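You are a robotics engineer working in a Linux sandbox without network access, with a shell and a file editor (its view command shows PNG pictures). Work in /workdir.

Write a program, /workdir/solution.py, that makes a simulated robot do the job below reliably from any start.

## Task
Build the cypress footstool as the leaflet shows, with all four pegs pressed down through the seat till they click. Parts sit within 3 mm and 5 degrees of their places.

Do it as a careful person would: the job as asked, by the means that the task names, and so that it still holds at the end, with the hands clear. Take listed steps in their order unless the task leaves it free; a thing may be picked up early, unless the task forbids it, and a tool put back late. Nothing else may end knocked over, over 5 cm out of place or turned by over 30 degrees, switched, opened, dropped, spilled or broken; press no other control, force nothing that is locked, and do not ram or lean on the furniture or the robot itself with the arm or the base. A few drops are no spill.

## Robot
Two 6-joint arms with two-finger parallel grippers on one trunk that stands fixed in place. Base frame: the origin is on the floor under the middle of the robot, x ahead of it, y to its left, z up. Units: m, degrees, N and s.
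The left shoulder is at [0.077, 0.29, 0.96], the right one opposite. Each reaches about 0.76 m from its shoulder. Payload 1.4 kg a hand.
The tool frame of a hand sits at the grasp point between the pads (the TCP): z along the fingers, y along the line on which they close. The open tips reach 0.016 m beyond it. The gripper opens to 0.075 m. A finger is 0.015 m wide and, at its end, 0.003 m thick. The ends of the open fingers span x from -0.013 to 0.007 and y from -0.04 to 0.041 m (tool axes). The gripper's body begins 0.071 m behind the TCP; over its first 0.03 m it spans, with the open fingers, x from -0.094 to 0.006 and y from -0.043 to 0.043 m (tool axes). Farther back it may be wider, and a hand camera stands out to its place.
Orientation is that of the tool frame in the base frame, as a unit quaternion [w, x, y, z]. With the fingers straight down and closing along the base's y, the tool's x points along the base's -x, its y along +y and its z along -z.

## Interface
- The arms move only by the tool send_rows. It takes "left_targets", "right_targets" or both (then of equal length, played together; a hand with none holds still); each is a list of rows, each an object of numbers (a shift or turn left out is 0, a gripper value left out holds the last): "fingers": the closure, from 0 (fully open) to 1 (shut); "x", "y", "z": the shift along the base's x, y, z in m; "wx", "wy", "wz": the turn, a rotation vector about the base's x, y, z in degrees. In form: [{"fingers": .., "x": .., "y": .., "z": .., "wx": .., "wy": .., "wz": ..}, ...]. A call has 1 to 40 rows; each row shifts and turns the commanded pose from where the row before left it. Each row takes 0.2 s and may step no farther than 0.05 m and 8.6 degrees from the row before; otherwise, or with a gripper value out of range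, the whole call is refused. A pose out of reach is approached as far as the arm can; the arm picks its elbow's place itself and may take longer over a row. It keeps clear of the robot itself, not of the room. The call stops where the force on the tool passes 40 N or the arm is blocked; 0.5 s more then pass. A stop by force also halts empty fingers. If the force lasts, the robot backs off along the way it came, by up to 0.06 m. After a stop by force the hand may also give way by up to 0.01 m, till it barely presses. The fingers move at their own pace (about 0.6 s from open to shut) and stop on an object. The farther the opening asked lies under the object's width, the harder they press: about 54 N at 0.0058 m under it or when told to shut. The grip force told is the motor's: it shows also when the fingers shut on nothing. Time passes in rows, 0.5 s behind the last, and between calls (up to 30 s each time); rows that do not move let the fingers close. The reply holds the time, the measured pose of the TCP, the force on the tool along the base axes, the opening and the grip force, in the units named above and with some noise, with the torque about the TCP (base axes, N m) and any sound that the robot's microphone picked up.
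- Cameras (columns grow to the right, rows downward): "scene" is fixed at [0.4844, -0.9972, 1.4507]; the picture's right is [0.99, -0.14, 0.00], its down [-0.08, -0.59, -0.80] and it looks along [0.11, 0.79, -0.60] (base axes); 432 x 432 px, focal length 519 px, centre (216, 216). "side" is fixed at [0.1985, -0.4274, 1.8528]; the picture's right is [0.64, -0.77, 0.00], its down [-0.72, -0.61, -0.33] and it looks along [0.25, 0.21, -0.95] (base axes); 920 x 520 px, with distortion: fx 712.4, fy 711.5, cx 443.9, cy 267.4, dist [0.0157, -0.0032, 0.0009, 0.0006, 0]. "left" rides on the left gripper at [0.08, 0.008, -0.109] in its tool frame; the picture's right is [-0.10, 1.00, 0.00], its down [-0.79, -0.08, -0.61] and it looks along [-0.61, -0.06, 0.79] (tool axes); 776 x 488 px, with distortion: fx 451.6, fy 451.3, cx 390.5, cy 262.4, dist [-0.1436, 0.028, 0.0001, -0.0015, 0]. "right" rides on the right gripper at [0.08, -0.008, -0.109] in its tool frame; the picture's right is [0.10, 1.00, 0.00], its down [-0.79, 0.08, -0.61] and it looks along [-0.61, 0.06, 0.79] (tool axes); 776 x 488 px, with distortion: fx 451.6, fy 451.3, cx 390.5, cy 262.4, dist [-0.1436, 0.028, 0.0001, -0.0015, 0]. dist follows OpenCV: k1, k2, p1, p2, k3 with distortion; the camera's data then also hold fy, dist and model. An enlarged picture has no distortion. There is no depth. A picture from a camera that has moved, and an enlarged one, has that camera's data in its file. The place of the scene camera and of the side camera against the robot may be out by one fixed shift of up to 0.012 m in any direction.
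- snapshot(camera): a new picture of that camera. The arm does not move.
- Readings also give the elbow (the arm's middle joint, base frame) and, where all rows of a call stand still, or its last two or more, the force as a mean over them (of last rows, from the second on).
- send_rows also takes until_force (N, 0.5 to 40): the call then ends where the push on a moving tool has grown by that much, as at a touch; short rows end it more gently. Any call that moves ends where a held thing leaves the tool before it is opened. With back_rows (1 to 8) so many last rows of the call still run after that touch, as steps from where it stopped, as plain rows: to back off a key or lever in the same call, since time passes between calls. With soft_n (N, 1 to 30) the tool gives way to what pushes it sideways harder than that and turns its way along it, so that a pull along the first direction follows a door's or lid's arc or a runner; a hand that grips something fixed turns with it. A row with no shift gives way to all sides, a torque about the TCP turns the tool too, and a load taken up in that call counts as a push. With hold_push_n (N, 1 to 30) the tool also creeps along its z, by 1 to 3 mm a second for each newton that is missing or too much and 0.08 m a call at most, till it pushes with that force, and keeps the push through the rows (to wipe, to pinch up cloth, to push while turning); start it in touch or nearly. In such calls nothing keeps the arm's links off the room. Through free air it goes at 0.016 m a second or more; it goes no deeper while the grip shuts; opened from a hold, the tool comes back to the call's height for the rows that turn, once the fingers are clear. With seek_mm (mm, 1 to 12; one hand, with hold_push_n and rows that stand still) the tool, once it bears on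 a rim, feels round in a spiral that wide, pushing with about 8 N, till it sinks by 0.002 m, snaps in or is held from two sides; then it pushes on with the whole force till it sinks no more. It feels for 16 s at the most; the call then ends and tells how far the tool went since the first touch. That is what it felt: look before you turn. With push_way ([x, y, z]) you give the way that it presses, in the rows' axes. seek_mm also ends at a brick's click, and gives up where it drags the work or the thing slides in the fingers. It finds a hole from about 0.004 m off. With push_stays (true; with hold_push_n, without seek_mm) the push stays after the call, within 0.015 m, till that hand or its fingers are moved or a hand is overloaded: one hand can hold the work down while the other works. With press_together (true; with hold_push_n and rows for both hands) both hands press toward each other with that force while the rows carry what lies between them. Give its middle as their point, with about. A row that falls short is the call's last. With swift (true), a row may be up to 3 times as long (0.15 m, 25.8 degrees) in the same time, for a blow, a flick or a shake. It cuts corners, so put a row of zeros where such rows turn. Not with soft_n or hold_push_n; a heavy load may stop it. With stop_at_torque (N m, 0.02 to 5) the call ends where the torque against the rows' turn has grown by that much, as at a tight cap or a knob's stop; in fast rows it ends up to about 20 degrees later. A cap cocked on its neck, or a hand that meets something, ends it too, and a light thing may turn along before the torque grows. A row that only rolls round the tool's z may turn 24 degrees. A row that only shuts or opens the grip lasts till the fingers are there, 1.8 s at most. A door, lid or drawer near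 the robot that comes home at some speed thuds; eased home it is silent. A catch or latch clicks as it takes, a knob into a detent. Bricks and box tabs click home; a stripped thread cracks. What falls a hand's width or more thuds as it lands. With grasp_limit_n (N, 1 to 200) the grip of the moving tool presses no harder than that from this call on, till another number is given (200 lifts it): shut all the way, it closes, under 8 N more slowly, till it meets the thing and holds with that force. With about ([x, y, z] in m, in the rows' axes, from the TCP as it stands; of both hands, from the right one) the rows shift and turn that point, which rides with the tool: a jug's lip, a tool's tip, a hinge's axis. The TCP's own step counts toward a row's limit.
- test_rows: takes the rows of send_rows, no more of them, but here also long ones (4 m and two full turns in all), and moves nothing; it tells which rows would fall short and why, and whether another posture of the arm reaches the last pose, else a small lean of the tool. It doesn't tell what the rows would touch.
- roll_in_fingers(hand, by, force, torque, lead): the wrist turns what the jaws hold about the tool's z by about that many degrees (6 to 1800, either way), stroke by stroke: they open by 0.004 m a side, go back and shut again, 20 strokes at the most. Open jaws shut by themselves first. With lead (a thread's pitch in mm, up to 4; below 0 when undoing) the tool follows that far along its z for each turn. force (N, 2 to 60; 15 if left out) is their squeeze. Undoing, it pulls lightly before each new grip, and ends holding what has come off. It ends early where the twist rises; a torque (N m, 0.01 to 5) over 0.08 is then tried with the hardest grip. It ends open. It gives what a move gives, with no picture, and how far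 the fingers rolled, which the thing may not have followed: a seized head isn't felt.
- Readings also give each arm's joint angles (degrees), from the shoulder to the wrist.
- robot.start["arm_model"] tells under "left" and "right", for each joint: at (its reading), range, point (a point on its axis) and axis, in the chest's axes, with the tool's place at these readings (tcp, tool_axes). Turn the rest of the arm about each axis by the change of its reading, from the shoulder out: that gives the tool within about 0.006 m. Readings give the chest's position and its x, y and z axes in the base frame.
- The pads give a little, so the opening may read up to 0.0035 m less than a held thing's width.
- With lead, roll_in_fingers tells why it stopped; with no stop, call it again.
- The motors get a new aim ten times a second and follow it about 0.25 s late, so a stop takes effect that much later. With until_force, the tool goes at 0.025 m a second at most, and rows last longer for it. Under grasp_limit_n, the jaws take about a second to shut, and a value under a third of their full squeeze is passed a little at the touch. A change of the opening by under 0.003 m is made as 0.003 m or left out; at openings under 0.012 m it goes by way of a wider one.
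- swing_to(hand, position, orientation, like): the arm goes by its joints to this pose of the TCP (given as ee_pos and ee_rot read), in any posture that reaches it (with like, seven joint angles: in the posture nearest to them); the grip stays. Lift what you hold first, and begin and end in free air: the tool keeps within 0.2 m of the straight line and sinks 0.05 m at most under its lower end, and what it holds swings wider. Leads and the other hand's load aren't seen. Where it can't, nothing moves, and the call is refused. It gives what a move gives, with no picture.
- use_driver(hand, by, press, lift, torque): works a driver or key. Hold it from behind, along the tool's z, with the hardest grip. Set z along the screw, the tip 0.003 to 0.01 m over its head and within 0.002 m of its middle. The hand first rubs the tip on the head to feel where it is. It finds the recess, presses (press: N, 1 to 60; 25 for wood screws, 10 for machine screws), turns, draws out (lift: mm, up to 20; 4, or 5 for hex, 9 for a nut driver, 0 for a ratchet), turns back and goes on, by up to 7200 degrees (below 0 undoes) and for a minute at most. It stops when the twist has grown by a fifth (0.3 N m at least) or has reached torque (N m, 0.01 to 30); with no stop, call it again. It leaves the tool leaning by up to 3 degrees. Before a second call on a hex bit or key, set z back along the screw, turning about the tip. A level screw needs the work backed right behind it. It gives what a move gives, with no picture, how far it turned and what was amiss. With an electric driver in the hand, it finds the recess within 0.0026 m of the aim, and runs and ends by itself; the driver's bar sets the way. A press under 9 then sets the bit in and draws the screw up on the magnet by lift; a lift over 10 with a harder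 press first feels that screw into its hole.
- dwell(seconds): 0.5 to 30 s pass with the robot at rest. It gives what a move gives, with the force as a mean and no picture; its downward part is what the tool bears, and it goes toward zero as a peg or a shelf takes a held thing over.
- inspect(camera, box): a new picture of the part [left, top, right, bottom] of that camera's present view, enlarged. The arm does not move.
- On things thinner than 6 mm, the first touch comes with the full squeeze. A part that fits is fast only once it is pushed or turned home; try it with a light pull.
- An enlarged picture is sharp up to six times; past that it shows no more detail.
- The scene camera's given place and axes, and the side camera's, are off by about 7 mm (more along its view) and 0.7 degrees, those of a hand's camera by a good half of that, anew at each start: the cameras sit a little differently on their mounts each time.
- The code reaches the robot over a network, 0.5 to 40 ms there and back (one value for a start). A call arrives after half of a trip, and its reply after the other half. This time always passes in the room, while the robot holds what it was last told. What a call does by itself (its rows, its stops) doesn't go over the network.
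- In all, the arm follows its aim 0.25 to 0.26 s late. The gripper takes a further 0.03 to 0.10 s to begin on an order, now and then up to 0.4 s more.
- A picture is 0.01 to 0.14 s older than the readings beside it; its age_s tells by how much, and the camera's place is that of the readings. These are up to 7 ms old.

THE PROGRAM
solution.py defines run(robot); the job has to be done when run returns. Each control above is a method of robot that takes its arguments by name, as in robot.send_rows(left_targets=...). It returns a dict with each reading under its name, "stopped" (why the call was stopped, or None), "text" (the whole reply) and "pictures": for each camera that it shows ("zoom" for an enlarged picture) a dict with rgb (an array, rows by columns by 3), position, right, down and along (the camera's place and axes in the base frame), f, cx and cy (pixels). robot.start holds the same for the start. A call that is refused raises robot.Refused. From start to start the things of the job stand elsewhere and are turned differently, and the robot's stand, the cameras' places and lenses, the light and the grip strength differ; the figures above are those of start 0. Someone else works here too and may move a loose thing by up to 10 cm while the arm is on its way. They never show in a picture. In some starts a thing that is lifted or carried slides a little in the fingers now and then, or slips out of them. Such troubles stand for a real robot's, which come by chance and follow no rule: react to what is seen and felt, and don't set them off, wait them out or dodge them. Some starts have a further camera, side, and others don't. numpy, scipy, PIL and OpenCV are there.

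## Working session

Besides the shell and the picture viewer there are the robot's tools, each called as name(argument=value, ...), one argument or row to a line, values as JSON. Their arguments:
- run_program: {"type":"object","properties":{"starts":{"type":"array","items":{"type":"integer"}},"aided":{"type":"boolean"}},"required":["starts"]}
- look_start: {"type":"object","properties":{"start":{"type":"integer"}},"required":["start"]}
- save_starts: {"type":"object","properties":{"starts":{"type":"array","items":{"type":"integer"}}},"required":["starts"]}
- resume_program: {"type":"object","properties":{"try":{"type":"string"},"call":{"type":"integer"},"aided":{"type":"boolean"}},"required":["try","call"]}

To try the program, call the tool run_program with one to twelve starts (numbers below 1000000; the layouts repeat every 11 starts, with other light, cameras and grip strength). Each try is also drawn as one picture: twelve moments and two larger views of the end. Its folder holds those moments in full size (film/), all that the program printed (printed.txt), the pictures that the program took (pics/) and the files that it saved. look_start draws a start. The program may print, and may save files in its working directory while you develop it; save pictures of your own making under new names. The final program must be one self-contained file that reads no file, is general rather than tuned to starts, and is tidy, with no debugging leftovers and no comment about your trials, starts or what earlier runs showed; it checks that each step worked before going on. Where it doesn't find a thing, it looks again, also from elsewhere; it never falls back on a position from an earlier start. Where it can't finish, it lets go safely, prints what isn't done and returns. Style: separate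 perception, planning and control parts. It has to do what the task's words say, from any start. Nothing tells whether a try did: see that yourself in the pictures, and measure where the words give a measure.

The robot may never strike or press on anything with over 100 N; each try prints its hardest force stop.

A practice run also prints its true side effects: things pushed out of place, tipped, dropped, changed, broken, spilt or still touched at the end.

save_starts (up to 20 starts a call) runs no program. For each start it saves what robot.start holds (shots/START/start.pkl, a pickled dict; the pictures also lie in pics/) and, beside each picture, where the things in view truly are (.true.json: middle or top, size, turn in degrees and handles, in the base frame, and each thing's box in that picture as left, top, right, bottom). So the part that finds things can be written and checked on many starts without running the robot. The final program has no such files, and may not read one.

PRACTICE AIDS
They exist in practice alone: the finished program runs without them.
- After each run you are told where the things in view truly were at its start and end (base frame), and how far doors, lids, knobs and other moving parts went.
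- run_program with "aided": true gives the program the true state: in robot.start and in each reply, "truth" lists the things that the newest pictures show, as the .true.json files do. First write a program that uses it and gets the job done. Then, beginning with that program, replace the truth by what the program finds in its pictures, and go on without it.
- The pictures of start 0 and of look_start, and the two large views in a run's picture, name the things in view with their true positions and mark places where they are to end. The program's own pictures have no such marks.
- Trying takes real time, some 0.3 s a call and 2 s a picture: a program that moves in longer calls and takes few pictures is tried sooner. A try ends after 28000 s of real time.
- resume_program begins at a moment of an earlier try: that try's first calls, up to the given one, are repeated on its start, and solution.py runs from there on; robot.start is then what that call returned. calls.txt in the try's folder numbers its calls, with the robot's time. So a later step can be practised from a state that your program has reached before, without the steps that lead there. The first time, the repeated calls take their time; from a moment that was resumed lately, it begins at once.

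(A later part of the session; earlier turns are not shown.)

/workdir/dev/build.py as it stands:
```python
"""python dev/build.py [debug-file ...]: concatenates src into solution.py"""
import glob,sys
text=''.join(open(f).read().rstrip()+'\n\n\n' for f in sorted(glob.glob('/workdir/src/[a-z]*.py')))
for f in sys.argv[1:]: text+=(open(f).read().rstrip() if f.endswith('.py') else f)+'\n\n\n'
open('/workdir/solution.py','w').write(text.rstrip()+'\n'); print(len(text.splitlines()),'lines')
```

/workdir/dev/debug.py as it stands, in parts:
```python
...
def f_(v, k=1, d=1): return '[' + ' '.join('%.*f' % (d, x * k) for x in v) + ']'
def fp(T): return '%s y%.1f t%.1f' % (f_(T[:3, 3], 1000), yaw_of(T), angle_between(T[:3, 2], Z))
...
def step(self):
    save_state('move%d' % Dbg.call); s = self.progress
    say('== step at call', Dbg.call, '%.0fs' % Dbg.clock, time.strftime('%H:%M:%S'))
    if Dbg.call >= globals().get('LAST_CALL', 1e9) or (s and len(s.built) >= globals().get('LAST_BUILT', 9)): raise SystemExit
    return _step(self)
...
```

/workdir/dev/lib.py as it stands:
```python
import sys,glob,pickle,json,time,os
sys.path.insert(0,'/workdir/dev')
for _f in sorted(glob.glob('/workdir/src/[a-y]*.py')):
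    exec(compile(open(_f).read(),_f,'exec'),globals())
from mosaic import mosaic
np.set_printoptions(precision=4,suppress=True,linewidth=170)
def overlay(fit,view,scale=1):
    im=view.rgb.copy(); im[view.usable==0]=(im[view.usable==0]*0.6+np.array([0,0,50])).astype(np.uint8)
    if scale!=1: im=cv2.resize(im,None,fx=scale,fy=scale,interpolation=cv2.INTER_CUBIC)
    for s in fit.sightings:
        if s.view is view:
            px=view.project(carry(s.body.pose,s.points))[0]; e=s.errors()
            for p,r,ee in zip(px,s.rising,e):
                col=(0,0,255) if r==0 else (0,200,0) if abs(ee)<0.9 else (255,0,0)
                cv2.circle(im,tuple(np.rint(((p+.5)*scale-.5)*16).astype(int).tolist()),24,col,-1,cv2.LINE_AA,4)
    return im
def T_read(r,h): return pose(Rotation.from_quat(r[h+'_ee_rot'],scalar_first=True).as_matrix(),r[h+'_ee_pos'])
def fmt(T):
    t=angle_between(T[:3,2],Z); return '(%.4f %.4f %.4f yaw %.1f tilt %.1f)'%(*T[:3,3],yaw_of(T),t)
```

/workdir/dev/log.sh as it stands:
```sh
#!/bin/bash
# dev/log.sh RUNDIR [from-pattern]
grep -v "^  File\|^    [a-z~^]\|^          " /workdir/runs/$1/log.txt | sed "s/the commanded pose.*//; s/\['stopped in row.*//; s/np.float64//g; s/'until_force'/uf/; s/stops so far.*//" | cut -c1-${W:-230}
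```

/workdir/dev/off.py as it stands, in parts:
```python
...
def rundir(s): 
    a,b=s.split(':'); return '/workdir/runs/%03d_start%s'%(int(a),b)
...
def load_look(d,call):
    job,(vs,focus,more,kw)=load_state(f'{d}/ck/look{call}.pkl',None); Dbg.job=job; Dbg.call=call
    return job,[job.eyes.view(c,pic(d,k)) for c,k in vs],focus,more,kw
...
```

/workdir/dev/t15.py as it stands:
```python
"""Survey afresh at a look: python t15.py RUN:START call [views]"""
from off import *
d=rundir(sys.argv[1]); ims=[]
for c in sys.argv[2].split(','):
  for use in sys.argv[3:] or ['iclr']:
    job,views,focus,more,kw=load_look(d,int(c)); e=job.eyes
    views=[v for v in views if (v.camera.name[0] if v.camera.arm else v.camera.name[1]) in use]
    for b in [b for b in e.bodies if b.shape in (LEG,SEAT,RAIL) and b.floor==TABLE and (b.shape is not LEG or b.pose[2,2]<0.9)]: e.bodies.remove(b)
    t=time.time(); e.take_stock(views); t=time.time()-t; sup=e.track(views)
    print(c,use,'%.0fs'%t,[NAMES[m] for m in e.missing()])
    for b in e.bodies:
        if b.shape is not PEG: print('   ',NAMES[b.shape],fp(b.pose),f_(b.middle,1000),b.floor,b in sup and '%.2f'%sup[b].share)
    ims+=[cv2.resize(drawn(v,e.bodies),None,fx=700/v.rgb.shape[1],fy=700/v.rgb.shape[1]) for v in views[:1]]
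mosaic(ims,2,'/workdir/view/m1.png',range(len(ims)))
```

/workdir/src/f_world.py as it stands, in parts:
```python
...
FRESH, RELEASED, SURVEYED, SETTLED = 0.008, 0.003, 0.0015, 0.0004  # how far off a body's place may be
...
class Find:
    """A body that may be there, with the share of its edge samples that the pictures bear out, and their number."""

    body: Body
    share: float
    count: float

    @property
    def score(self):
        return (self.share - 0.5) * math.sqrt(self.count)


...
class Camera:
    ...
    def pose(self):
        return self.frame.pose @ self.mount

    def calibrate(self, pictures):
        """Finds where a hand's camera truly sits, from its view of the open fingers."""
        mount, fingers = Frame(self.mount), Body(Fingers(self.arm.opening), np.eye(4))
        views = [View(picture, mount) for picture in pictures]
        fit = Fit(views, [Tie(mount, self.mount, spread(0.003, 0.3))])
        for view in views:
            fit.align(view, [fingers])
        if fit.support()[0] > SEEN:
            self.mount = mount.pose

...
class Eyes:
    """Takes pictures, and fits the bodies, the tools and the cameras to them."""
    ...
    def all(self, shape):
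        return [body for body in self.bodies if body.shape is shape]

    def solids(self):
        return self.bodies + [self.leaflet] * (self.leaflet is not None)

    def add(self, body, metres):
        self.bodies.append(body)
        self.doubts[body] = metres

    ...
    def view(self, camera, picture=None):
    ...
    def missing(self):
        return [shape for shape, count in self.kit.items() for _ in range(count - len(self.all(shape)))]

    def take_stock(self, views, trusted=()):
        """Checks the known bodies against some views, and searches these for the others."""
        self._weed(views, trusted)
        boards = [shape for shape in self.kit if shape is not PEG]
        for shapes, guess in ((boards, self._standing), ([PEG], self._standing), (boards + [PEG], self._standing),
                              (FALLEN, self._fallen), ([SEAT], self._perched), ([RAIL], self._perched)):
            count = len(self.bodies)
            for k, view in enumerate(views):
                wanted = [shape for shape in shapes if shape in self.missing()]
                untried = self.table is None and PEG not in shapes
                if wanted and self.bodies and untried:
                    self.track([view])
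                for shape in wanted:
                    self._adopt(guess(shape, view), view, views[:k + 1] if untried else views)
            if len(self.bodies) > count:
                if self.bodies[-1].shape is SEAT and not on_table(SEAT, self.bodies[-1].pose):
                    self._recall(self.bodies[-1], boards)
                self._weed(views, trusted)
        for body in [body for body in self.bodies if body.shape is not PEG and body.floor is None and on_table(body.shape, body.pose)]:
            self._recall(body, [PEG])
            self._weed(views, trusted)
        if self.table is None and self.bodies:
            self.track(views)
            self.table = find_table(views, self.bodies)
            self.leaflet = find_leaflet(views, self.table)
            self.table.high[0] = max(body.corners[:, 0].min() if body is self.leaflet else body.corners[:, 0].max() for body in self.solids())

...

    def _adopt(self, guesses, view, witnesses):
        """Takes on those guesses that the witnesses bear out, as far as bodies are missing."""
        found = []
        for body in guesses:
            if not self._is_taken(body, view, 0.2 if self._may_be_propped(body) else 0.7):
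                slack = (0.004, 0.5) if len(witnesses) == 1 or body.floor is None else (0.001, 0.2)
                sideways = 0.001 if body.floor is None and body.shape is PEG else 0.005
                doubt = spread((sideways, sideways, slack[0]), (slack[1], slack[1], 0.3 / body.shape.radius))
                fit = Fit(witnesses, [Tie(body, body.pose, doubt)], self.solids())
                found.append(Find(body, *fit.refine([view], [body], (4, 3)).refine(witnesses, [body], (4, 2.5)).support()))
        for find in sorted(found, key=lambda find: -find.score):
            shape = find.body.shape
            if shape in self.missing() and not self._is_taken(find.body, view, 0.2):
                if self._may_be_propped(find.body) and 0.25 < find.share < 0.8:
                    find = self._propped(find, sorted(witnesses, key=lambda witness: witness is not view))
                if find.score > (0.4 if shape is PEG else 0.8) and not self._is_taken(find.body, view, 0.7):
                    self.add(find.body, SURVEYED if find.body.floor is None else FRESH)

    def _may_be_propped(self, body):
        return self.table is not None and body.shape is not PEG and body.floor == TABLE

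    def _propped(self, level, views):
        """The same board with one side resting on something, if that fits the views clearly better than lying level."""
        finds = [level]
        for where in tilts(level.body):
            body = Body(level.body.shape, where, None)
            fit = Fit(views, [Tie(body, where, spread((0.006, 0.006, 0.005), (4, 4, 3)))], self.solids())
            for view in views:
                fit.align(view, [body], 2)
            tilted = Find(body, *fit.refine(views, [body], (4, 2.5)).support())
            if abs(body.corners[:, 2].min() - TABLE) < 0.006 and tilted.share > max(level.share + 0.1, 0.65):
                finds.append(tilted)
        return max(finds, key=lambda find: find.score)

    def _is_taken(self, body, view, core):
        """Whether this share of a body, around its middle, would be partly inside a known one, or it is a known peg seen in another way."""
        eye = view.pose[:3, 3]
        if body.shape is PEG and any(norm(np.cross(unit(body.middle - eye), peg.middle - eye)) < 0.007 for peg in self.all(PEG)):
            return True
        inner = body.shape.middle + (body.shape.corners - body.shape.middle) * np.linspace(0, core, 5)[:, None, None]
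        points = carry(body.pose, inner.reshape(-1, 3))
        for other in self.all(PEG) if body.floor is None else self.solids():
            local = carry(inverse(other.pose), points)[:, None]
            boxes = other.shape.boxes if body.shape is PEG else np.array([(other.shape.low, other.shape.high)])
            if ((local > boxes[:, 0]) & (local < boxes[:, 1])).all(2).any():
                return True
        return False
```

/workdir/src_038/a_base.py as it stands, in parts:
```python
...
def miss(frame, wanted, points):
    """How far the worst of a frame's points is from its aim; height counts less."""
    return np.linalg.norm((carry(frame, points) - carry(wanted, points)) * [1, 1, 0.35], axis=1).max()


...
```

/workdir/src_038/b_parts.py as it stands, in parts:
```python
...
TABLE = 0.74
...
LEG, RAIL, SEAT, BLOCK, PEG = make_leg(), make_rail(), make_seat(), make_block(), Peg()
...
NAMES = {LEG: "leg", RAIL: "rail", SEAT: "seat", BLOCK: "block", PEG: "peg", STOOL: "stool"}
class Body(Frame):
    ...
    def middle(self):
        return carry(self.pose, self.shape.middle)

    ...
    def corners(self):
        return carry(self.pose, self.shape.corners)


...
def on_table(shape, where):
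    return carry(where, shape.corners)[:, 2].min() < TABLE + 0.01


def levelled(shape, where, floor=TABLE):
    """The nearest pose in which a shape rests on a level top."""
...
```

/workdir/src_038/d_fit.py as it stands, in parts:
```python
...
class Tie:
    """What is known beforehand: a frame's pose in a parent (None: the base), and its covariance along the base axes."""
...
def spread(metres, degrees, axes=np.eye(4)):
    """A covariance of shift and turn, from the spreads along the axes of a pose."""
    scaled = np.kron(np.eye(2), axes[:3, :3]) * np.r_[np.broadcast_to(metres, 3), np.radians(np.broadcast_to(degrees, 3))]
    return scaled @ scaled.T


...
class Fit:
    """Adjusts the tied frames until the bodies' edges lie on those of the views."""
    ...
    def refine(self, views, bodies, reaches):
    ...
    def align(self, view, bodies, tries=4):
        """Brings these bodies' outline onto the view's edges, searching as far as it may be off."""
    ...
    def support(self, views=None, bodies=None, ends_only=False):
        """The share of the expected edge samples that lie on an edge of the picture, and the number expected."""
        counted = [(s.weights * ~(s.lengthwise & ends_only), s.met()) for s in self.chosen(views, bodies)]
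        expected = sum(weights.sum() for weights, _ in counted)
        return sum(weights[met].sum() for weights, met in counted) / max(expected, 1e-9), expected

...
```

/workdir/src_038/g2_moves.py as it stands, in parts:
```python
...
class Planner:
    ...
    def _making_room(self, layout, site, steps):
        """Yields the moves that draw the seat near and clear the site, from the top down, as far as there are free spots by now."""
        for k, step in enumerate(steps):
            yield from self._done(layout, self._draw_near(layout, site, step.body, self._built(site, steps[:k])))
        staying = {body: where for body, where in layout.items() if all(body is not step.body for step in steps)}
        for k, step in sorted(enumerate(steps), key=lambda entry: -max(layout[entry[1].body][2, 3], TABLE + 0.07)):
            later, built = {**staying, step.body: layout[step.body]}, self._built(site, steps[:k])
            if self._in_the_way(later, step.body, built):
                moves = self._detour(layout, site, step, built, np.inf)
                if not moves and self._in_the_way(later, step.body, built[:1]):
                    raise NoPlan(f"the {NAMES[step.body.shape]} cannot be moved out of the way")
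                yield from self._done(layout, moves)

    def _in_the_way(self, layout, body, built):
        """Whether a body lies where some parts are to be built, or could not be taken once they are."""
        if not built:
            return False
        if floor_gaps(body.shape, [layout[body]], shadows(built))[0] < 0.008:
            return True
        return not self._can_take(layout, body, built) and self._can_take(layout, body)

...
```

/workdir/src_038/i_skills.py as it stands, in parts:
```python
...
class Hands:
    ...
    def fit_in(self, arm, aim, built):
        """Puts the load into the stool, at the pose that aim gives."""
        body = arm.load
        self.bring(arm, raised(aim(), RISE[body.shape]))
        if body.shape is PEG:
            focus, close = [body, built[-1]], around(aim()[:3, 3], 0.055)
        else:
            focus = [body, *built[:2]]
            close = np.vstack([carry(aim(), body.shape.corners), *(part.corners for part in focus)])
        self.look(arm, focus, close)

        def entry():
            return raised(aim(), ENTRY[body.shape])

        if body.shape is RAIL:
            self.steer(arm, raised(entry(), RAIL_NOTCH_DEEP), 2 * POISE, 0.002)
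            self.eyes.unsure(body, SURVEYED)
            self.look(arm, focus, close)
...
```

```bash
cd /workdir/dev && cat > t16.py <<'E'
"""Trace adoption at a look: python t16.py RUN:START call views"""
from off import *
import off
d=rundir(sys.argv[1])
job,views,focus,more,kw=load_look(d,int(sys.argv[2])); e=job.eyes
views=[v for v in views if (v.camera.name[0] if v.camera.arm else v.camera.name[1]) in sys.argv[3]]
for b in [b for b in e.bodies if b.shape in (LEG,SEAT,RAIL) and b.floor==TABLE and (b.shape is not LEG or b.pose[2,2]<0.9)]: e.bodies.remove(b)
F=Find.__init__
def init(self,body,share,count):
    F(self,body,share,count)
    if body.shape is not PEG and share>0.2 and NAMES[body.shape]==sys.argv[4]: print('     ' if body.floor is None else ' ',NAMES[body.shape],fp(body.pose),'%.2f/%d'%(share,count),'low %.1f'%(1000*(body.corners[:,2].min()-TABLE)))
Find.__init__=init
A=Eyes._adopt
def adopt(self,g,view,w):
    if g and NAMES[g[0].shape]==sys.argv[4]: print(view.camera.name,[f_(b.middle[:2],1000) for b in g])
    A(self,g,view,w)
Eyes._adopt=adopt
e.take_stock(views)
E
export OMP_NUM_THREADS=1; python t16.py 38:200 174 iclr seat | head -30;  python t16.py 38:209 27 iclr rail | head -50; grep -h -i "rail" ../runs/038_start209/*.true.json 2>/dev/null | head -3
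```

```text
side ['[542.0 234.0]', '[482.0 240.0]', '[548.0 279.0]']
  seat [543.2 235.5 743.8] y85.1 t1.2 0.82/434 low 1.1
  seat [482.0 240.2 740.1] y86.7 t0.2 0.28/453 low -0.3
  seat [546.8 280.5 743.0] y86.3 t0.4 0.42/477 low 2.1
side ['[758.0 -501.0]', '[731.0 -399.0]', '[443.0 21.0]']
scene ['[434.0 -276.0]', '[764.0 -513.0]', '[365.0 -282.0]']
  rail [434.9 -275.9 739.7] y4.3 t0.0 0.96/206 low -0.3
  rail [368.5 -280.8 739.6] y4.2 t0.1 0.58/247 low -0.5
      rail [370.5 -280.7 739.6] y4.3 t0.3 0.60/241 low -0.9
      rail [368.5 -280.8 739.6] y4.2 t0.2 0.58/247 low -0.8
side ['[758.0 -501.0]', '[731.0 -399.0]', '[443.0 21.0]']
scene ['[434.0 -276.0]', '[764.0 -513.0]', '[365.0 -282.0]']
  rail [434.9 -275.9 739.7] y4.3 t0.0 0.96/206 low -0.3
  rail [368.5 -280.8 739.7] y4.2 t0.0 0.58/250 low -0.4
      rail [370.3 -280.7 739.7] y4.2 t0.2 0.59/243 low -0.8
      rail [368.7 -280.8 739.7] y4.2 t0.2 0.58/249 low -0.8
side ['[736.5 -323.8]', '[570.1 47.3]', '[790.5 -521.8]']
scene ['[434.7 -259.9]', '[417.8 -262.8]', '[570.1 50.3]']
  rail [435.1 -285.7 750.1] y-176.3 t90.0 0.31/224 low 0.9
  rail [419.0 -286.5 749.9] y-176.1 t90.0 0.26/232 low 0.8
      rail [429.4 -288.0 752.4] y-175.3 t91.4 0.36/225 low 2.2
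      rail [434.3 -288.0 752.7] y-175.8 t91.1 0.37/225 low 1.9
      rail [426.5 -304.0 768.8] y-175.0 t91.9 0.34/204 low 17.6
      rail [429.1 -288.2 752.5] y-175.3 t91.2 0.36/229 low 2.6
left ['[576.1 29.3]', '[780.4 -179.2]', '[776.9 -177.2]']
  rail [789.1 -201.4 749.0] y-165.4 t90.0 0.23/113 low -0.1
  rail [772.8 -157.0 749.3] y17.8 t90.0 0.25/107 low 0.3
      rail [775.2 -163.5 762.2] y20.8 t90.4 0.26/67 low 2.3
      rail [771.5 -154.6 751.1] y17.3 t87.8 0.23/130 low 0.9
right ['[378.8 25.2]', '[766.5 -500.8]', '[378.2 25.8]']
scene ['[464.0 -357.0]', '[443.0 -360.0]', '[473.0 -378.0]', '[446.0 -381.0]', '[491.0 -405.0]', '[446.0 -411.0]', '[464.0 -408.0]']
      rail [466.0 -355.5 820.0] y3.8 t0.3 0.41/129 low 79.3
      rail [443.7 -358.0 821.0] y4.1 t0.1 0.36/146 low 80.9
      rail [470.9 -376.5 840.8] y4.3 t0.5 0.33/191 low 100.3
      rail [445.2 -381.0 843.4] y4.3 t0.3 0.34/206 low 103.1
      rail [487.4 -402.2 867.7] y4.7 t0.3 0.35/201 low 127.3
      rail [448.1 -408.9 871.3] y4.3 t0.2 0.29/225 low 131.3
      rail [466.0 -407.9 871.3] y4.7 t0.2 0.31/214 low 131.3
right ['[437.0 -162.0]', '[434.0 -198.0]', '[430.3 -178.9]']
      rail [436.7 -160.9 841.6] y171.4 t0.5 0.29/213 low 100.8
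      rail [435.4 -195.9 869.9] y171.6 t0.6 0.25/235 low 128.7
      rail [427.4 -201.2 879.2] y174.1 t89.9 0.26/242 low 129.9
```

```bash
cd /workdir && dev/ed <<'E'
cut('f_','    def _adopt(self, guesses, view, witnesses):','    def _propped(self, level, views):','''    def _adopt(self, guesses, view, witnesses):
        """Takes on those guesses that the witnesses bear out, as far as bodies are missing."""
        found = []
        for body in guesses:
            may_be_propped = self.table is not None and body.shape is not PEG and body.floor == TABLE
            if not self._is_taken(body, view, 0.2 if may_be_propped else 0.7):
                slack = (0.004, 0.5) if len(witnesses) == 1 or body.floor is None else (0.001, 0.2)
                sideways = 0.001 if body.floor is None and body.shape is PEG else 0.005
                doubt = spread((sideways, sideways, slack[0]), (slack[1], slack[1], 0.3 / body.shape.radius))
                fit = Fit(witnesses, [Tie(body, body.pose, doubt)], self.solids())
                find = Find(body, *fit.refine([view], [body], (4, 3)).refine(witnesses, [body], (4, 2.5)).support())
                if may_be_propped and 0.25 < find.share < 0.88:
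                    find = self._propped(find, sorted(witnesses, key=lambda witness: witness is not view))
                found.append(find)
        for find in sorted(found, key=lambda find: -find.score):
            body = find.body
            if find.score > (0.4 if body.shape is PEG else 0.8) and body.shape in self.missing() and not self._is_taken(body, view):
                self.add(body, SURVEYED if body.floor is None else FRESH)

''')
sub('f_','def _is_taken(self, body, view, core):','def _is_taken(self, body, view, core=0.7):')
sub('f_','tilted.share > max(level.share + 0.1, 0.65)','tilted.share > max(level.share + 0.07, 0.7)')
sub('f_','''        for other in self.all(PEG) if body.floor is None else self.solids():
''','''        if body.shape is PEG:
            others = self.all(PEG) if body.floor is None else self.solids()
        else:
            others = [other for other in self.solids() if other.shape is not PEG and on_table(body.shape, body.pose)]
        for other in others:
''')
sub('g2','''                if not moves and self._in_the_way(later, step.body, built[:1]):
''','''                can_wait = step.body.shape is PEG and built[0][0] is not LEG
                if not (moves or can_wait) and self._in_the_way(later, step.body, built[:1]):
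''')
E
python dev/build.py dev/debug.py LAST_TROUBLE=14 LAST_CALL=1200 >/dev/null; cd dev; export OMP_NUM_THREADS=1; (python t15.py 38:209 27 iclr clr | grep -v "block" > /tmp/a.txt; python t15.py 38:202 134 iclr clr >> /tmp/a.txt) & python t15.py 38:200 174 iclr clr; wait; cat /tmp/a.txt; cat regress.py | head -40; ls ../runs | tail -60 | tr '\n' ' '
```

```text
174 iclr 11s []
    leg [497.3 -108.9 740.0] y90.4 t0.0 [497.3 -108.9 806.0] 0.74 0.92
    leg [496.0 60.9 740.0] y90.4 t0.0 [496.0 60.9 806.0] 0.74 0.92
    block [421.7 244.1 740.0] y90.1 t0.0 [421.7 244.1 750.0] 0.74 0.95
    rail [497.4 -24.4 822.8] y90.5 t0.5 [497.2 -24.4 845.1] None 0.90
    seat [541.8 234.5 746.1] y84.3 t2.9 [541.8 235.1 757.1] None 0.99
174 clr 7s []
    leg [497.4 -108.8 740.0] y90.4 t0.0 [497.4 -108.8 806.0] 0.74 0.91
    leg [496.0 61.0 740.0] y90.5 t0.0 [496.0 61.0 806.0] 0.74 0.92
    block [421.7 244.1 740.0] y90.1 t0.0 [421.7 244.1 750.0] 0.74 0.95
    rail [497.4 -24.6 822.8] y90.5 t0.5 [497.2 -24.6 845.1] None 0.90
    seat [541.7 234.6 746.1] y84.3 t2.9 [541.8 235.2 757.1] None 0.99
27 iclr 7s []
    leg [511.5 -155.1 740.0] y81.5 t0.0 [511.5 -155.1 806.0] 0.74 0.95
    leg [443.3 -443.5 740.0] y129.1 t0.0 [443.3 -443.4 806.0] 0.74 0.93
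    seat [516.4 32.5 739.9] y97.1 t0.0 [516.4 32.6 750.9] 0.74 0.99
    rail [434.9 -275.9 740.0] y4.2 t0.0 [434.9 -275.9 762.2] 0.74 0.96
27 clr 5s []
    leg [511.5 -155.1 740.0] y81.5 t0.0 [511.5 -155.1 806.0] 0.74 0.94
    leg [443.3 -443.5 740.0] y129.1 t0.0 [443.4 -443.4 806.0] 0.74 0.93
    seat [516.4 32.5 739.9] y97.1 t0.0 [516.4 32.5 750.9] 0.74 0.99
    rail [434.8 -275.9 740.0] y4.2 t0.0 [434.8 -275.9 762.2] 0.74 0.95
134 iclr 18s []
    leg [455.9 -403.8 740.0] y87.1 t0.0 [455.9 -403.8 806.0] 0.74 0.93
    block [417.8 146.0 740.0] y90.2 t0.0 [417.8 146.0 750.0] 0.74 0.96
    seat [579.7 229.9 740.0] y68.2 t0.0 [579.7 229.9 751.0] 0.74 0.97
    rail [479.0 -148.4 740.0] y19.6 t0.0 [479.0 -148.4 762.2] 0.74 0.92
    leg [576.8 14.6 760.0] y68.0 t84.0 [543.0 70.9 766.9] None 0.95
134 clr 14s []
    leg [455.9 -403.8 740.0] y87.1 t0.0 [455.9 -403.8 806.0] 0.74 0.92
    block [417.7 146.0 740.0] y90.2 t0.0 [417.7 146.0 750.0] 0.74 0.95
    seat [579.7 229.7 740.0] y68.2 t0.0 [579.7 229.7 751.0] 0.74 0.96
    rail [479.0 -148.5 740.0] y19.6 t0.0 [479.0 -148.5 762.2] 0.74 0.92
    leg [576.8 14.5 760.0] y68.1 t84.0 [542.9 70.7 766.9] None 0.93
from off import *
import re
for d in [rundir(a) for a in sys.argv[1:]]:
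    logged={}
    for m in re.finditer(r'^ look (\d+) \w+ \S+s (.*) tool',open(d+'/log.txt').read(),re.M):
        logged.setdefault(int(m.group(1)),[]).append(m.group(2))
    n=0; out=[]
    for c,texts in logged.items():
        try: job,views,focus,more,kw=load_look(d,c)
        except Exception as e: continue
        old=sorted((k,float(v)) for k,v in re.findall(r'([A-Z])\*? (\d\.\d\d)/\d+',texts[-1]))
        if not old: continue
        s=job.eyes.track(views,focus,*more,**kw); n+=1
        new=sorted((NAMES[b.shape][0].upper(),round(float(v.share),2)) for b,v in s.items() if b in focus)
        if len(old)!=len(new) or any(abs(a[1]-b[1])>0.12 for a,b in zip(old,new)): out.append('%d %s -> %s'%(c,' '.join('%s%.2f'%x for x in old),' '.join('%s%.2f'%x for x in new)))
    print(d[-11:],n,'; '.join(out),flush=True)
030_start108 030_start109 030_start110 030_start111 030_start112 030_start113 030_start115 030_start116 030_start125 031_start110 032_start117 032_start118 032_start119 032_start120 032_start121 032_start122 032_start123 032_start124 032_start126 032_start127 032_start132 032_start136 033_start128 033_start129 033_start130 033_start131 033_start133 033_start134 033_start135 033_start137 033_start138 033_start143 033_start147 034_start139 034_start140 034_start141 034_start142 034_start144 034_start145 034_start146 034_start148 034_start149 034_start150 034_start79 034_start80 035_start139 035_start141 037_start141 038_start200 038_start201 038_start202 038_start203 038_start204 038_start205 038_start206 038_start207 038_start208 038_start209 038_start210 038_start211 
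```

```bash
cd /workdir && W=150 dev/log.sh 038_start202 | grep -E "look" | grep -E " [lL] 0\.[0-9]+/[0-9]+ tool" | sed -n 1,40p | cut -c1-130 | awk '$2>130' | head -14; grep -l "" runs/03[0-8]*/log.txt | xargs grep -h -A400 "^search" | grep -E "^ look [0-9]+ [lr] " | grep -E " [LSR] 0\.[0-9]+/[0-9]+ tool" | cut -c1-110 | awk '{print}' | wc -l
```

```text
 look 148 l 0.3s s 0.53/176 L 0.68/115 tool
 look 151 l 0.7s l 0.36/97 tool l[0.9 -1.2 0.4] 0.4 s[3 3 3]
 look 151 l 0.1s l 0.34/98 tool
 look 154 l 0.3s s 0.54/117 l 0.34/102 tool l[0.9 -0.6 0.7] 0.4 s[3 2 2]
 look 154 l 0.1s s 0.59/116 l 0.30/102 tool
 look 183 rl 0.7s L* 0.86/224 d[0.4 0.1 1.0] 0.2 s 0.26/130 l 0.00/9 tool l[-0.9 -0.4 -1.3] 0.1 s[1 1 1]
 look 191 ir 0.9s S 0.67/197 L 0.90/134 B 0.94/108 R 0.98/74 P 1.00/12 P 1.00/10 L 0.08/134 tool r[-0.3 -0.9 -1.3] 0.6 s[2 2 3]
 look 197 iclr 3.0s S 0.83/337 L 0.94/224 B 0.97/164 R 0.94/185 P 0.96/51 P 0.98/45 L 0.24/219 tool r[0.2 0.4 0.4] 0.5 s[3 2 3]
 look 218 l 0.4s s 0.50/123 l 0.44/128 tool l[1.1 -0.9 1.2] 0.4 s[3 2 2]
 look 243 iclr 5.3s S 0.82/338 L 0.95/224 B 0.94/145 R 0.94/181 P 0.96/51 P 0.98/44 L 0.28/226 tool l[-0.5 -0.4 0.2] 0.2 s[3 3 3]
 look 248 l 0.5s l 0.29/158 tool l[0.2 0.7 0.2] 0.1 s[2 2 2]
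 look 254 r 0.7s p 0.69/20 l 0.19/123 tool r[1.7 -0.2 -0.1] 0.6 s[3 2 2]
 look 257 l 0.6s s 0.55/182 l 0.14/132 tool l[1.2 -1.6 -1.4] 0.3 s[3 3 3]
 look 263 l 0.2s s 0.47/119 l 0.47/131 tool l[0.5 -2.7 -2.4] 0.7 s[3 2 2]
20
```

```bash
cd /workdir && for f in runs/0[23]*/log.txt; do awk -v f=$f '/^search/{s=1} /^(take|= site|== step|survey)/{s=0} s && /^ look [0-9]+ [lr] / && / [LSR] [01]\.[0-9]+\/[0-9]+ /{print f, substr($0,1,90)}' $f; done | cut -c6-130 | head -40; cd dev;  OMP_NUM_THREADS=1 python t15.py 38:202 148 l
```

```text
038_start201/log.txt  look 100 r 0.4s R 0.42/167 tool
038_start201/log.txt  look 100 r 0.8s R 0.43/167 tool
038_start201/log.txt  look 106 r 0.2s R 0.78/109 d[-6.1 1.2 0.9] 0.2 tool
038_start202/log.txt  look 148 l 0.5s s 0.52/176 L 0.68/115 d[-0.2 -0.2 0.6] 0.1 tool
038_start202/log.txt  look 148 l 0.3s s 0.53/176 L 0.68/115 tool
038_start202/log.txt  look 215 l 0.2s L 0.77/112 d[-0.3 0.2 -1.1] 0.6 tool l[-1.3 0.2 -1.7] 0.5 s[1 1 1]
038_start202/log.txt  look 246 l 0.8s L 0.58/142 d[1.9 8.1 -2.6] 1.1 tool l[-0.6 0.3 -1.1] 0.3 s[1 1 1]
038_start202/log.txt  look 292 l 0.8s L 0.61/133 d[-0.0 -2.1 -1.8] 0.8 tool l[-1.5 0.7 -2.6] 0.7 s[1 1 1]
038_start202/log.txt  look 310 l 0.8s L 0.37/138 tool
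038_start209/log.txt  look 33 r 0.7s p 0.46/36 R 0.26/212 tool
038_start209/log.txt  look 36 r 0.8s p 0.50/37 R 0.23/165 tool
038_start209/log.txt  look 60 l 0.1s R 0.75/44 tool l[-0.2 0.1 0.5] 0.0 s[1 1 1]
038_start209/log.txt  look 60 l 0.1s R 0.74/45 tool
038_start209/log.txt  look 99 r 1.5s R 0.22/168 tool
038_start209/log.txt  look 141 r 1.3s R 0.20/172 tool
038_start209/log.txt  look 147 l 0.7s p 0.00/6 l 0.63/43 R 0.35/108 tool
038_start209/log.txt  look 165 l 0.2s R 0.56/40 d[0.2 0.3 0.2] 0.1 tool l[-0.3 0.0 0.5] 0.1 s[1 1 1]
038_start209/log.txt  look 165 l 0.1s R 0.70/45 tool
148 l 3s ['seat', 'peg', 'peg']
    leg [456.0 -403.9 740.0] y87.2 t0.0 [456.0 -403.9 806.0] 0.74 False
    block [417.8 146.2 740.0] y90.1 t0.0 [417.8 146.2 750.0] 0.74 False
    leg [348.9 202.8 814.8] y-0.3 t89.3 [348.6 136.8 815.6] None 0.68
    rail [478.9 -148.3 740.5] y20.0 t0.8 [478.7 -148.1 762.7] None 0.97
```

```bash
cd /workdir && dev/ed <<'E'
sub('f_','''            body = find.body
            if find.score > (0.4 if body.shape is PEG else 0.8) and body.shape in self.missing() and not self._is_taken(body, view):
''','''            body, lone_view = find.body, self.table is not None and len(witnesses) == 1
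            is_clear = find.score > 0.4 if body.shape is PEG else find.score > 0.8 and (find.share > 0.8 or not lone_view)
            if is_clear and body.shape in self.missing() and not self._is_taken(body, view):
''')
E
python dev/build.py dev/debug.py LAST_TROUBLE=14 LAST_CALL=1200 >/dev/null; cd dev; export OMP_NUM_THREADS=1; cat t11.py | head -30; ls ../shots | wc -l; ls *.py | tr '\n' ' '; for f in ../runs/0[23]*/log.txt; do awk -v f=$f '/TROUBLE/ && /slipped/ && !/peg/{s=1} s && /^ look [0-9]+ i?clr/{print f, $2; s=0}' $f; done | sed 's#../runs/0##; s#_start#:#; s#/log.txt##' | tr '\n' ';'
```

```text
from mc import *
from plan1 import describe
job,_=load_state('/workdir/mc/%s.pkl'%sys.argv[1],None); Dbg.job=job; e=job.eyes; pl=job.planner; L=job.layout()
for b in e.bodies:
    if b.shape in GRIPS: print(NAMES[b.shape],f_(b.middle,1000,0),[ (a.hand,int(np.isfinite(pl._taking(a,L,b)).sum()),int(np.isfinite(grip_reach(a,b.shape,[L[b]],LIFT)).sum())) for a in job.arms])
_plan=Planner.plan
def plan(self,layout,site,steps):
    t=time.time(); ms=[]
    try:
        for m in _plan(self,layout,site,steps): ms.append(code(m)); yield m
    except NoPlan as x:
        print('  ',fp(site),ms,x,'%.1fs'%(time.time()-t),flush=True); raise
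    print('  ',fp(site),ms,'%.1fs'%(time.time()-t),flush=True)
Planner.plan=plan
t=time.time()
try:
    parts=e.all(LEG),*e.all(RAIL),*e.all(SEAT),e.all(PEG); s,o=pl.choose_site(L,parts); print('SITE',fp(s))
except NoPlan as x: print(x)
print('%.0fs'%(time.time()-t))
21
back.py build.py ctl0.py debug.py det1.py drops.py edit.py ends.py exp1.py fing.py fstat.py kin.py kin0.py layouts.py lib.py mc.py mc2.py meas.py meas2.py meas3.py mont.py mosaic.py off.py plan1.py red1.py regress.py res_auto.py scen.py sites.py slide.py sup1.py surv1.py t1.py t10.py t11.py t12.py t13.py t14.py t15.py t16.py t2.py t3.py t35.py t3b.py t4.py t5.py t6.py t7.py t8.py t9.py tab.py ways.py 21:63 123;27:70 121;27:76 132;29:98 116;30:109 140;30:125 221;32:124 124;32:127 183;32:132 145;33:147 225;38:200 174;38:201 97;38:202 134;38:203 151;38:204 123;38:205 148;38:206 150;38:207 175;38:209 27;38:210 183;38:211 69;
```

```bash
cd /workdir/dev; export OMP_NUM_THREADS=1; f(){ for p in "$@"; do set -- ${p/,/ }; echo -n "$1: "; python t15.py $1 $2 iclr clr 2>&1 | awk '/^[0-9]/{printf " | %s %s %s", $2,$3,$4 $5 $6} /^    /&&!/block/{printf " %s%s%s", substr($1,1,1),($(NF-1)=="None"?"~":""),$NF} /Error/{printf " ERR"}'; echo; done; }; (f 21:63,123 27:70,121 27:76,132 29:98,116 30:109,140 30:125,221 32:124,124 32:127,183 32:132,145 > /tmp/a.txt) & f 33:147,225 38:201,97 38:203,151 38:204,123 38:205,148 38:206,150 38:207,175 38:210,183 38:211,69; wait; cat /tmp/a.txt
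```

```text
33:147:  | iclr 4s [] l0.86 l0.88 r~1.00 s0.90 | clr 5s [] l0.86 l0.88 r~1.00 s0.90
38:201:  | iclr 6s [] l0.92 l0.95 s0.97 r0.95 | clr 5s [] l0.94 l0.95 s0.96 r0.95
38:203:  | iclr 2s [] l0.92 l0.98 r~1.00 s~0.97 | clr 1s [] l0.89 l0.97 r~1.00 s~0.97
38:204:  | iclr 2s [] l0.92 l0.93 r~0.97 s~1.00 | clr 1s [] l0.92 l0.93 r~0.97 s~1.00
38:205:  | iclr 5s [] l0.91 l0.93 r~0.92 s0.90 | clr 3s [] l0.92 l0.93 r~0.91 s0.84
38:206:  | iclr 9s ['seat'] l0.93 l0.95 r~0.77 | clr 6s ['seat'] l0.93 l0.93 r~0.73
38:207:  | iclr 3s [] l0.96 l0.94 r~0.94 s~0.91 | clr 2s [] l0.95 l0.93 r~0.94 s~0.89
38:210:  | iclr 1s [] l0.97 l0.95 r~0.94 s~0.97 | clr 1s [] l0.96 l0.97 r~0.94 s~0.97
38:211:  | iclr 16s [] l0.95 s0.99 r0.90 l0.92 | clr 16s [] l0.94 s0.99 r0.85 l0.94
21:63:  | iclr 6s [] l0.92 l0.95 r~0.86 s~0.90 | clr 5s [] l0.91 l0.94 r~0.85 s0.87
27:70:  | iclr 6s [] l0.92 l0.94 s0.98 r0.98 | clr 6s [] l0.91 l0.94 s0.97 r0.99
27:76:  | iclr 4s [] l0.93 l0.88 r~0.85 s0.94 | clr 4s [] l0.93 l0.86 r~0.76 s0.92
29:98:  | iclr 6s [] l0.93 r~0.98 l0.92 s0.96 | clr 4s [] l0.90 r~0.99 l0.91 s0.96
30:109:  | iclr 5s [] l0.93 l0.95 s0.89 r0.98 | clr 3s [] l0.92 l0.95 r0.60 s0.84
30:125:  | iclr 5s [] l0.89 l0.94 r~0.98 s0.91 | clr 3s [] l0.90 l0.94 r~0.97 s0.88
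32:124:  | iclr 5s [] l0.91 r~1.00 l0.92 s0.99 | clr 3s [] l0.91 r~1.00 l0.90 s0.98
32:127:  | iclr 4s [] l0.92 l0.87 r~0.96 s0.94 | clr 4s [] l0.92 l0.85 r~0.97 s0.93
32:132:  | iclr 5s [] l0.96 l0.97 r~0.80 s0.95 | clr 4s [] l0.96 l0.96 r~0.79 s0.93
```

```bash
cd /workdir/dev; export OMP_NUM_THREADS=1; python t15.py 21:63 123 iclr clr | grep -E "seat|^1" & python t15.py 30:109 140 iclr clr | grep -E "rail|^1"; wait; python t16.py 30:109 140 clr rail | head -20
```

```text
140 iclr 5s []
    rail [586.1 -310.2 740.0] y116.6 t0.0 [586.1 -310.2 762.2] 0.74 0.98
140 clr 4s []
    rail [596.7 -331.6 740.0] y116.4 t0.0 [596.7 -331.6 762.2] 0.74 0.60
123 iclr 6s []
    seat [647.0 295.6 739.9] y-0.2 t0.1 [647.0 295.6 750.9] None 0.90
123 clr 4s []
    seat [646.8 295.6 740.0] y-0.2 t0.0 [646.8 295.6 751.0] 0.74 0.87
scene ['[599.0 -336.0]', '[758.0 18.0]', '[368.0 -81.0]']
  rail [597.1 -331.6 739.6] y116.5 t0.1 0.73/117 low -0.4
      rail [594.2 -326.1 740.1] y117.7 t1.2 0.72/124 low -1.7
      rail [597.2 -331.2 739.8] y115.4 t1.3 0.73/117 low -2.0
```

```bash
cd /workdir && dev/ed <<'E'
cut('f_','    def _adopt(self, guesses, view, witnesses):','    def _propped(self, level, views):','''    def _tried(self, guesses, view, witnesses):
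        """Yields the guesses from one view, fitted to all the witnesses."""
        for body in guesses:
            may_be_propped = self.table is not None and body.shape is not PEG and body.floor == TABLE
            if not self._is_taken(body, view, 0.2 if may_be_propped else 0.7):
                slack = (0.004, 0.5) if len(witnesses) == 1 or body.floor is None else (0.001, 0.2)
                sideways = 0.001 if body.floor is None and body.shape is PEG else 0.005
                doubt = spread((sideways, sideways, slack[0]), (slack[1], slack[1], 0.3 / body.shape.radius))
                fit = Fit(witnesses, [Tie(body, body.pose, doubt)], self.solids())
                find = Find(body, view, *fit.refine([view], [body], (4, 3)).refine(witnesses, [body], (4, 2.5)).support())
                yield self._propped(find, witnesses) if may_be_propped and 0.25 < find.share < 0.88 else find

    def _adopt(self, finds, is_choosy):
        """Takes on the best finds, as far as bodies are missing; if it is choosy, only those boards that leave no doubt."""
        for find in sorted(finds, key=lambda find: -find.score):
            body = find.body
            will_do = find.score > 0.4 if body.shape is PEG else find.score > 0.8 and (find.share > 0.8 or not is_choosy)
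            if will_do and body.shape in self.missing() and not self._is_taken(body, find.view):
                self.add(body, SURVEYED if body.floor is None else FRESH)

''')
sub('f_','''            for view in views:
                fit.align(view, [body], 2)
            tilted = Find(body, *fit''','''            for view in sorted(views, key=lambda view: view is not level.view):
                fit.align(view, [body], 2)
            tilted = Find(body, level.view, *fit''')
sub('f_','''    body: Body
    share: float
    count: float
''','''    body: Body
    view: View  # where it was first made out
    share: float
    count: float
''')
sub('f_','''            count = len(self.bodies)
''','''            count, finds = len(self.bodies), {shape: [] for shape in shapes}
''')
sub('f_','''                    self._adopt(guess(shape, view), view, views[:k + 1] if untried else views)
''','''                    finds[shape] += self._tried(guess(shape, view), view, views[:k + 1] if untried else views)
                    self._adopt(finds[shape], self.table is not None and k < max(len(views) - 1, 1))
''')
E
python dev/build.py dev/debug.py LAST_TROUBLE=14 LAST_CALL=1200 >/dev/null; cd dev; export OMP_NUM_THREADS=1; sed -i 's/def init(self,body,share,count):/def init(self,body,view,share,count):/; s/F(self,body,share,count)/F(self,body,view,share,count)/; s/Eyes._adopt/Eyes._tried/g; s/    A(self,g,view,w)/    return A(self,g,view,w)/' t16.py;  f(){ for p in "$@"; do set -- ${p/,/ }; echo -n "$1: "; python t15.py $1 $2 iclr clr 2>&1 | awk '/^[0-9]/{printf " | %s %s %s", $2,$3,$4 $5 $6} /^    /&&!/block/{printf " %s%s%s", substr($1,1,1),($(NF-1)=="None"?"~":""),$NF} /Error/{printf " ERR"}'; echo; done; }; (f 21:63,123 27:70,121 27:76,132 29:98,116 30:109,140 30:125,221 32:124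,124 32:127,183 32:132,145 38:200,174 > /tmp/a.txt) & f 33:147,225 38:201,97 38:202,134 38:203,151 38:204,123 38:205,148 38:207,175 38:209,27 38:210,183 38:211,69; wait; cat /tmp/a.txt; head -20 surv1.py
```

```text
33:147:  | iclr 5s [] l0.86 l0.88 r~1.00 s0.90 | clr 5s [] l0.86 l0.88 r~1.00 s0.90
38:201:  | iclr 8s [] l0.92 l0.95 s0.97 r0.95 | clr 5s [] l0.94 l0.95 s0.96 r0.95
38:202:  | iclr 18s [] l0.93 s0.97 r0.92 l~0.95 | clr 14s [] l0.92 s0.96 r0.92 l~0.93
38:203:  | iclr 2s [] l0.92 l0.98 r~1.00 s~0.97 | clr 1s [] l0.89 l0.97 r~1.00 s~0.97
38:204:  | iclr 2s [] l0.92 l0.93 r~0.97 s~1.00 | clr 1s [] l0.92 l0.93 r~0.97 s~1.00
38:205:  | iclr 5s [] l0.91 l0.93 r~0.92 s0.90 | clr 2s [] l0.92 l0.93 r~0.91 s0.84
38:207:  | iclr 3s [] l0.96 l0.94 r~0.94 s~0.91 | clr 2s [] l0.95 l0.93 r~0.94 s~0.89
38:209:  | iclr 6s [] l0.95 l0.93 s0.99 r0.96 | clr 5s [] l0.94 l0.93 s0.99 r0.95
38:210:  | iclr 1s [] l0.97 l0.95 r~0.94 s~0.97 | clr 1s [] l0.96 l0.97 r~0.94 s~0.97
38:211:  | iclr 16s [] l0.95 s0.99 r0.90 l0.92 | clr 14s [] l0.94 s0.99 r0.85 l0.94
21:63:  | iclr 6s [] l0.92 l0.95 r~0.86 s~0.90 | clr 5s [] l0.91 l0.94 r~0.85 s0.87
27:70:  | iclr 7s [] l0.92 l0.94 s0.98 r0.98 | clr 6s [] l0.91 l0.94 s0.97 r0.99
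27:76:  | iclr 5s [] l0.93 l0.88 r~0.85 s0.94 | clr 4s [] l0.93 l0.86 r~0.76 s0.92
29:98:  | iclr 5s [] l0.93 r~0.98 l0.92 s0.96 | clr 3s [] l0.90 r~0.99 l0.91 s0.96
30:109:  | iclr 5s [] l0.93 l0.95 s0.89 r0.98 | clr 5s [] l0.92 l0.95 s0.84 r0.60
30:125:  | iclr 5s [] l0.89 l0.94 r~0.98 s0.91 | clr 3s [] l0.90 l0.94 r~0.97 s0.88
32:124:  | iclr 5s [] l0.91 r~1.00 l0.92 s0.99 | clr 3s [] l0.91 r~1.00 l0.90 s0.98
32:127:  | iclr 4s [] l0.92 l0.87 r~0.96 s0.94 | clr 4s [] l0.92 l0.85 r~0.97 s0.93
32:132:  | iclr 5s [] l0.96 l0.97 r~0.80 s0.95 | clr 4s [] l0.96 l0.96 r~0.79 s0.93
38:200:  | iclr 10s [] l0.92 l0.92 r~0.90 s~0.99 | clr 6s [] l0.91 l0.92 r~0.90 s~0.99
from det1 import *
class Fake:
    def __init__(s,D): s.start=D['start']; s.D=D
    def snapshot(s,camera): return {'pictures':{camera:s.D['pics'][camera]}}
def survey(i,side=True):
    D=pickle.load(open(f'/workdir/runs/005_start{i}/survey.pkl','rb'))
    if not side: del D['start']['pictures']['side']
    R=Fake(D); arms=[Arm(h,R.start) for h in SIDES]; E=Eyes(R,arms)
    for a in arms: a.read(D['read']); E.on_hand[a].calibrate([D['pics'][a.hand],R.start['pictures'][a.hand]])
    views=[E.view(c) for c in E.fixed+list(E.on_hand.values())]
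    E.take_stock(views); return E,views
def top_picture(E,views):
    acc=None
    for v in views[::-1]:
        L=LevelMap(v,TABLE,0.003); im=L.read(v.rgb); im[~L.shown]=0
        acc=im if acc is None else np.where(L.shown[...,None],im,acc)
    im=np.ascontiguousarray(acc[::-1,::-1])
    def px(p): return (int((SEARCH_HIGH[1]-p[1])/0.003),int((SEARCH_HIGH[0]-p[0])/0.003))
    for b in E.bodies+[E.leaflet]*(E.leaflet is not None): cv2.polylines(im,[np.array([px(q) for q in footprints(b.shape,[b.pose])[0]])],True,(255,0,255),1)
    cv2.rectangle(im,px(E.table.low),px(E.table.high),(0,255,255),1); return im
```

```bash
cd /workdir && dev/ed <<'E'
sub('f_','spread((0.006, 0.006, 0.005), (4, 4, 3))','spread((0.012, 0.012, 0.005), (4, 4, 3))')
sub('f_','''        return max(finds, key=lambda find: find.score)
''','''        best = max(finds, key=lambda find: find.score)
        if miss(best.body.pose, flat := levelled(best.body.shape, best.body.pose), best.body.shape.corners) < 0.002:
            best.body.pose, best.body.floor = flat, TABLE
        return best
''')
E
grep -n "^def miss" -A5 src/*.py; python dev/build.py dev/debug.py LAST_TROUBLE=14 LAST_CALL=1200 >/dev/null; cd dev; export OMP_NUM_THREADS=1; python t16.py 30:109 140 clr rail | head -20; python t15.py 30:109 140 c l r
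```

```text
src/a_base.py:76:def miss(frame, wanted, points):
src/a_base.py-77-    """How far the worst of a frame's points is from its aim; height counts less."""
src/a_base.py-78-    return np.linalg.norm((carry(frame, points) - carry(wanted, points)) * [1, 1, 0.35], axis=1).max()
src/a_base.py-79-
src/a_base.py-80-
src/a_base.py-81-def between(start, end, share):
scene ['[599.0 -336.0]', '[758.0 18.0]', '[368.0 -81.0]']
  rail [597.1 -331.6 739.6] y116.5 t0.1 0.73/117 low -0.4
      rail [593.1 -316.9 737.4] y122.7 t4.4 0.78/121 low -11.5
      rail [595.4 -328.9 740.3] y115.4 t1.3 0.75/118 low -1.6
left ['[773.0 -291.0]', '[737.0 -9.0]', '[242.0 0.0]']
  rail [241.7 3.3 741.5] y89.9 t0.1 0.32/241 low 1.4
      rail [240.1 6.0 747.4] y89.9 t0.1 0.32/245 low 7.3
      rail [240.2 13.0 746.7] y89.1 t3.0 0.33/239 low 0.7
right ['[737.0 0.0]', '[236.0 -105.0]', '[236.0 -135.0]']
  rail [236.3 -109.0 738.7] y89.8 t0.2 0.31/256 low -1.4
      rail [241.6 -94.8 742.6] y92.3 t11.3 0.41/238 low -13.6
      rail [236.4 -116.9 740.9] y89.5 t1.6 0.32/253 low -1.1
  rail [236.1 -137.7 738.9] y89.8 t0.2 0.31/253 low -1.1
      rail [240.2 -121.7 747.3] y93.0 t13.0 0.42/236 low -13.3
      rail [237.6 -143.6 737.0] y89.0 t2.9 0.35/249 low -8.5
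140 c 3s ['seat']
    leg [441.9 -283.9 740.0] y105.3 t0.0 [441.9 -283.9 806.0] 0.74 0.98
    leg [397.0 -120.3 740.0] y105.3 t0.0 [397.0 -120.3 806.0] 0.74 0.98
    block [327.3 249.8 740.0] y89.9 t0.0 [327.3 249.8 750.0] 0.74 0.86
    rail [596.6 -331.4 740.0] y116.4 t0.0 [596.6 -331.4 762.2] 0.74 0.86
140 l 5s ['rail']
    leg [442.0 -284.1 740.0] y105.2 t0.0 [442.0 -284.1 806.0] 0.74 False
    leg [397.2 -120.6 740.0] y105.3 t0.0 [397.2 -120.6 806.0] 0.74 0.90
    block [327.1 250.1 740.0] y89.8 t0.0 [327.1 250.1 750.0] 0.74 0.91
    seat [608.5 211.6 740.0] y169.5 t0.0 [608.4 211.6 751.0] 0.74 0.84
140 r 7s ['seat', 'rail']
    leg [442.0 -284.1 740.0] y105.2 t0.0 [442.0 -284.1 806.0] 0.74 0.88
    leg [397.0 -120.5 740.0] y105.3 t0.0 [397.0 -120.5 806.0] 0.74 0.95
    block [327.0 249.5 740.0] y89.9 t0.0 [327.0 249.5 750.0] 0.74 0.94
```

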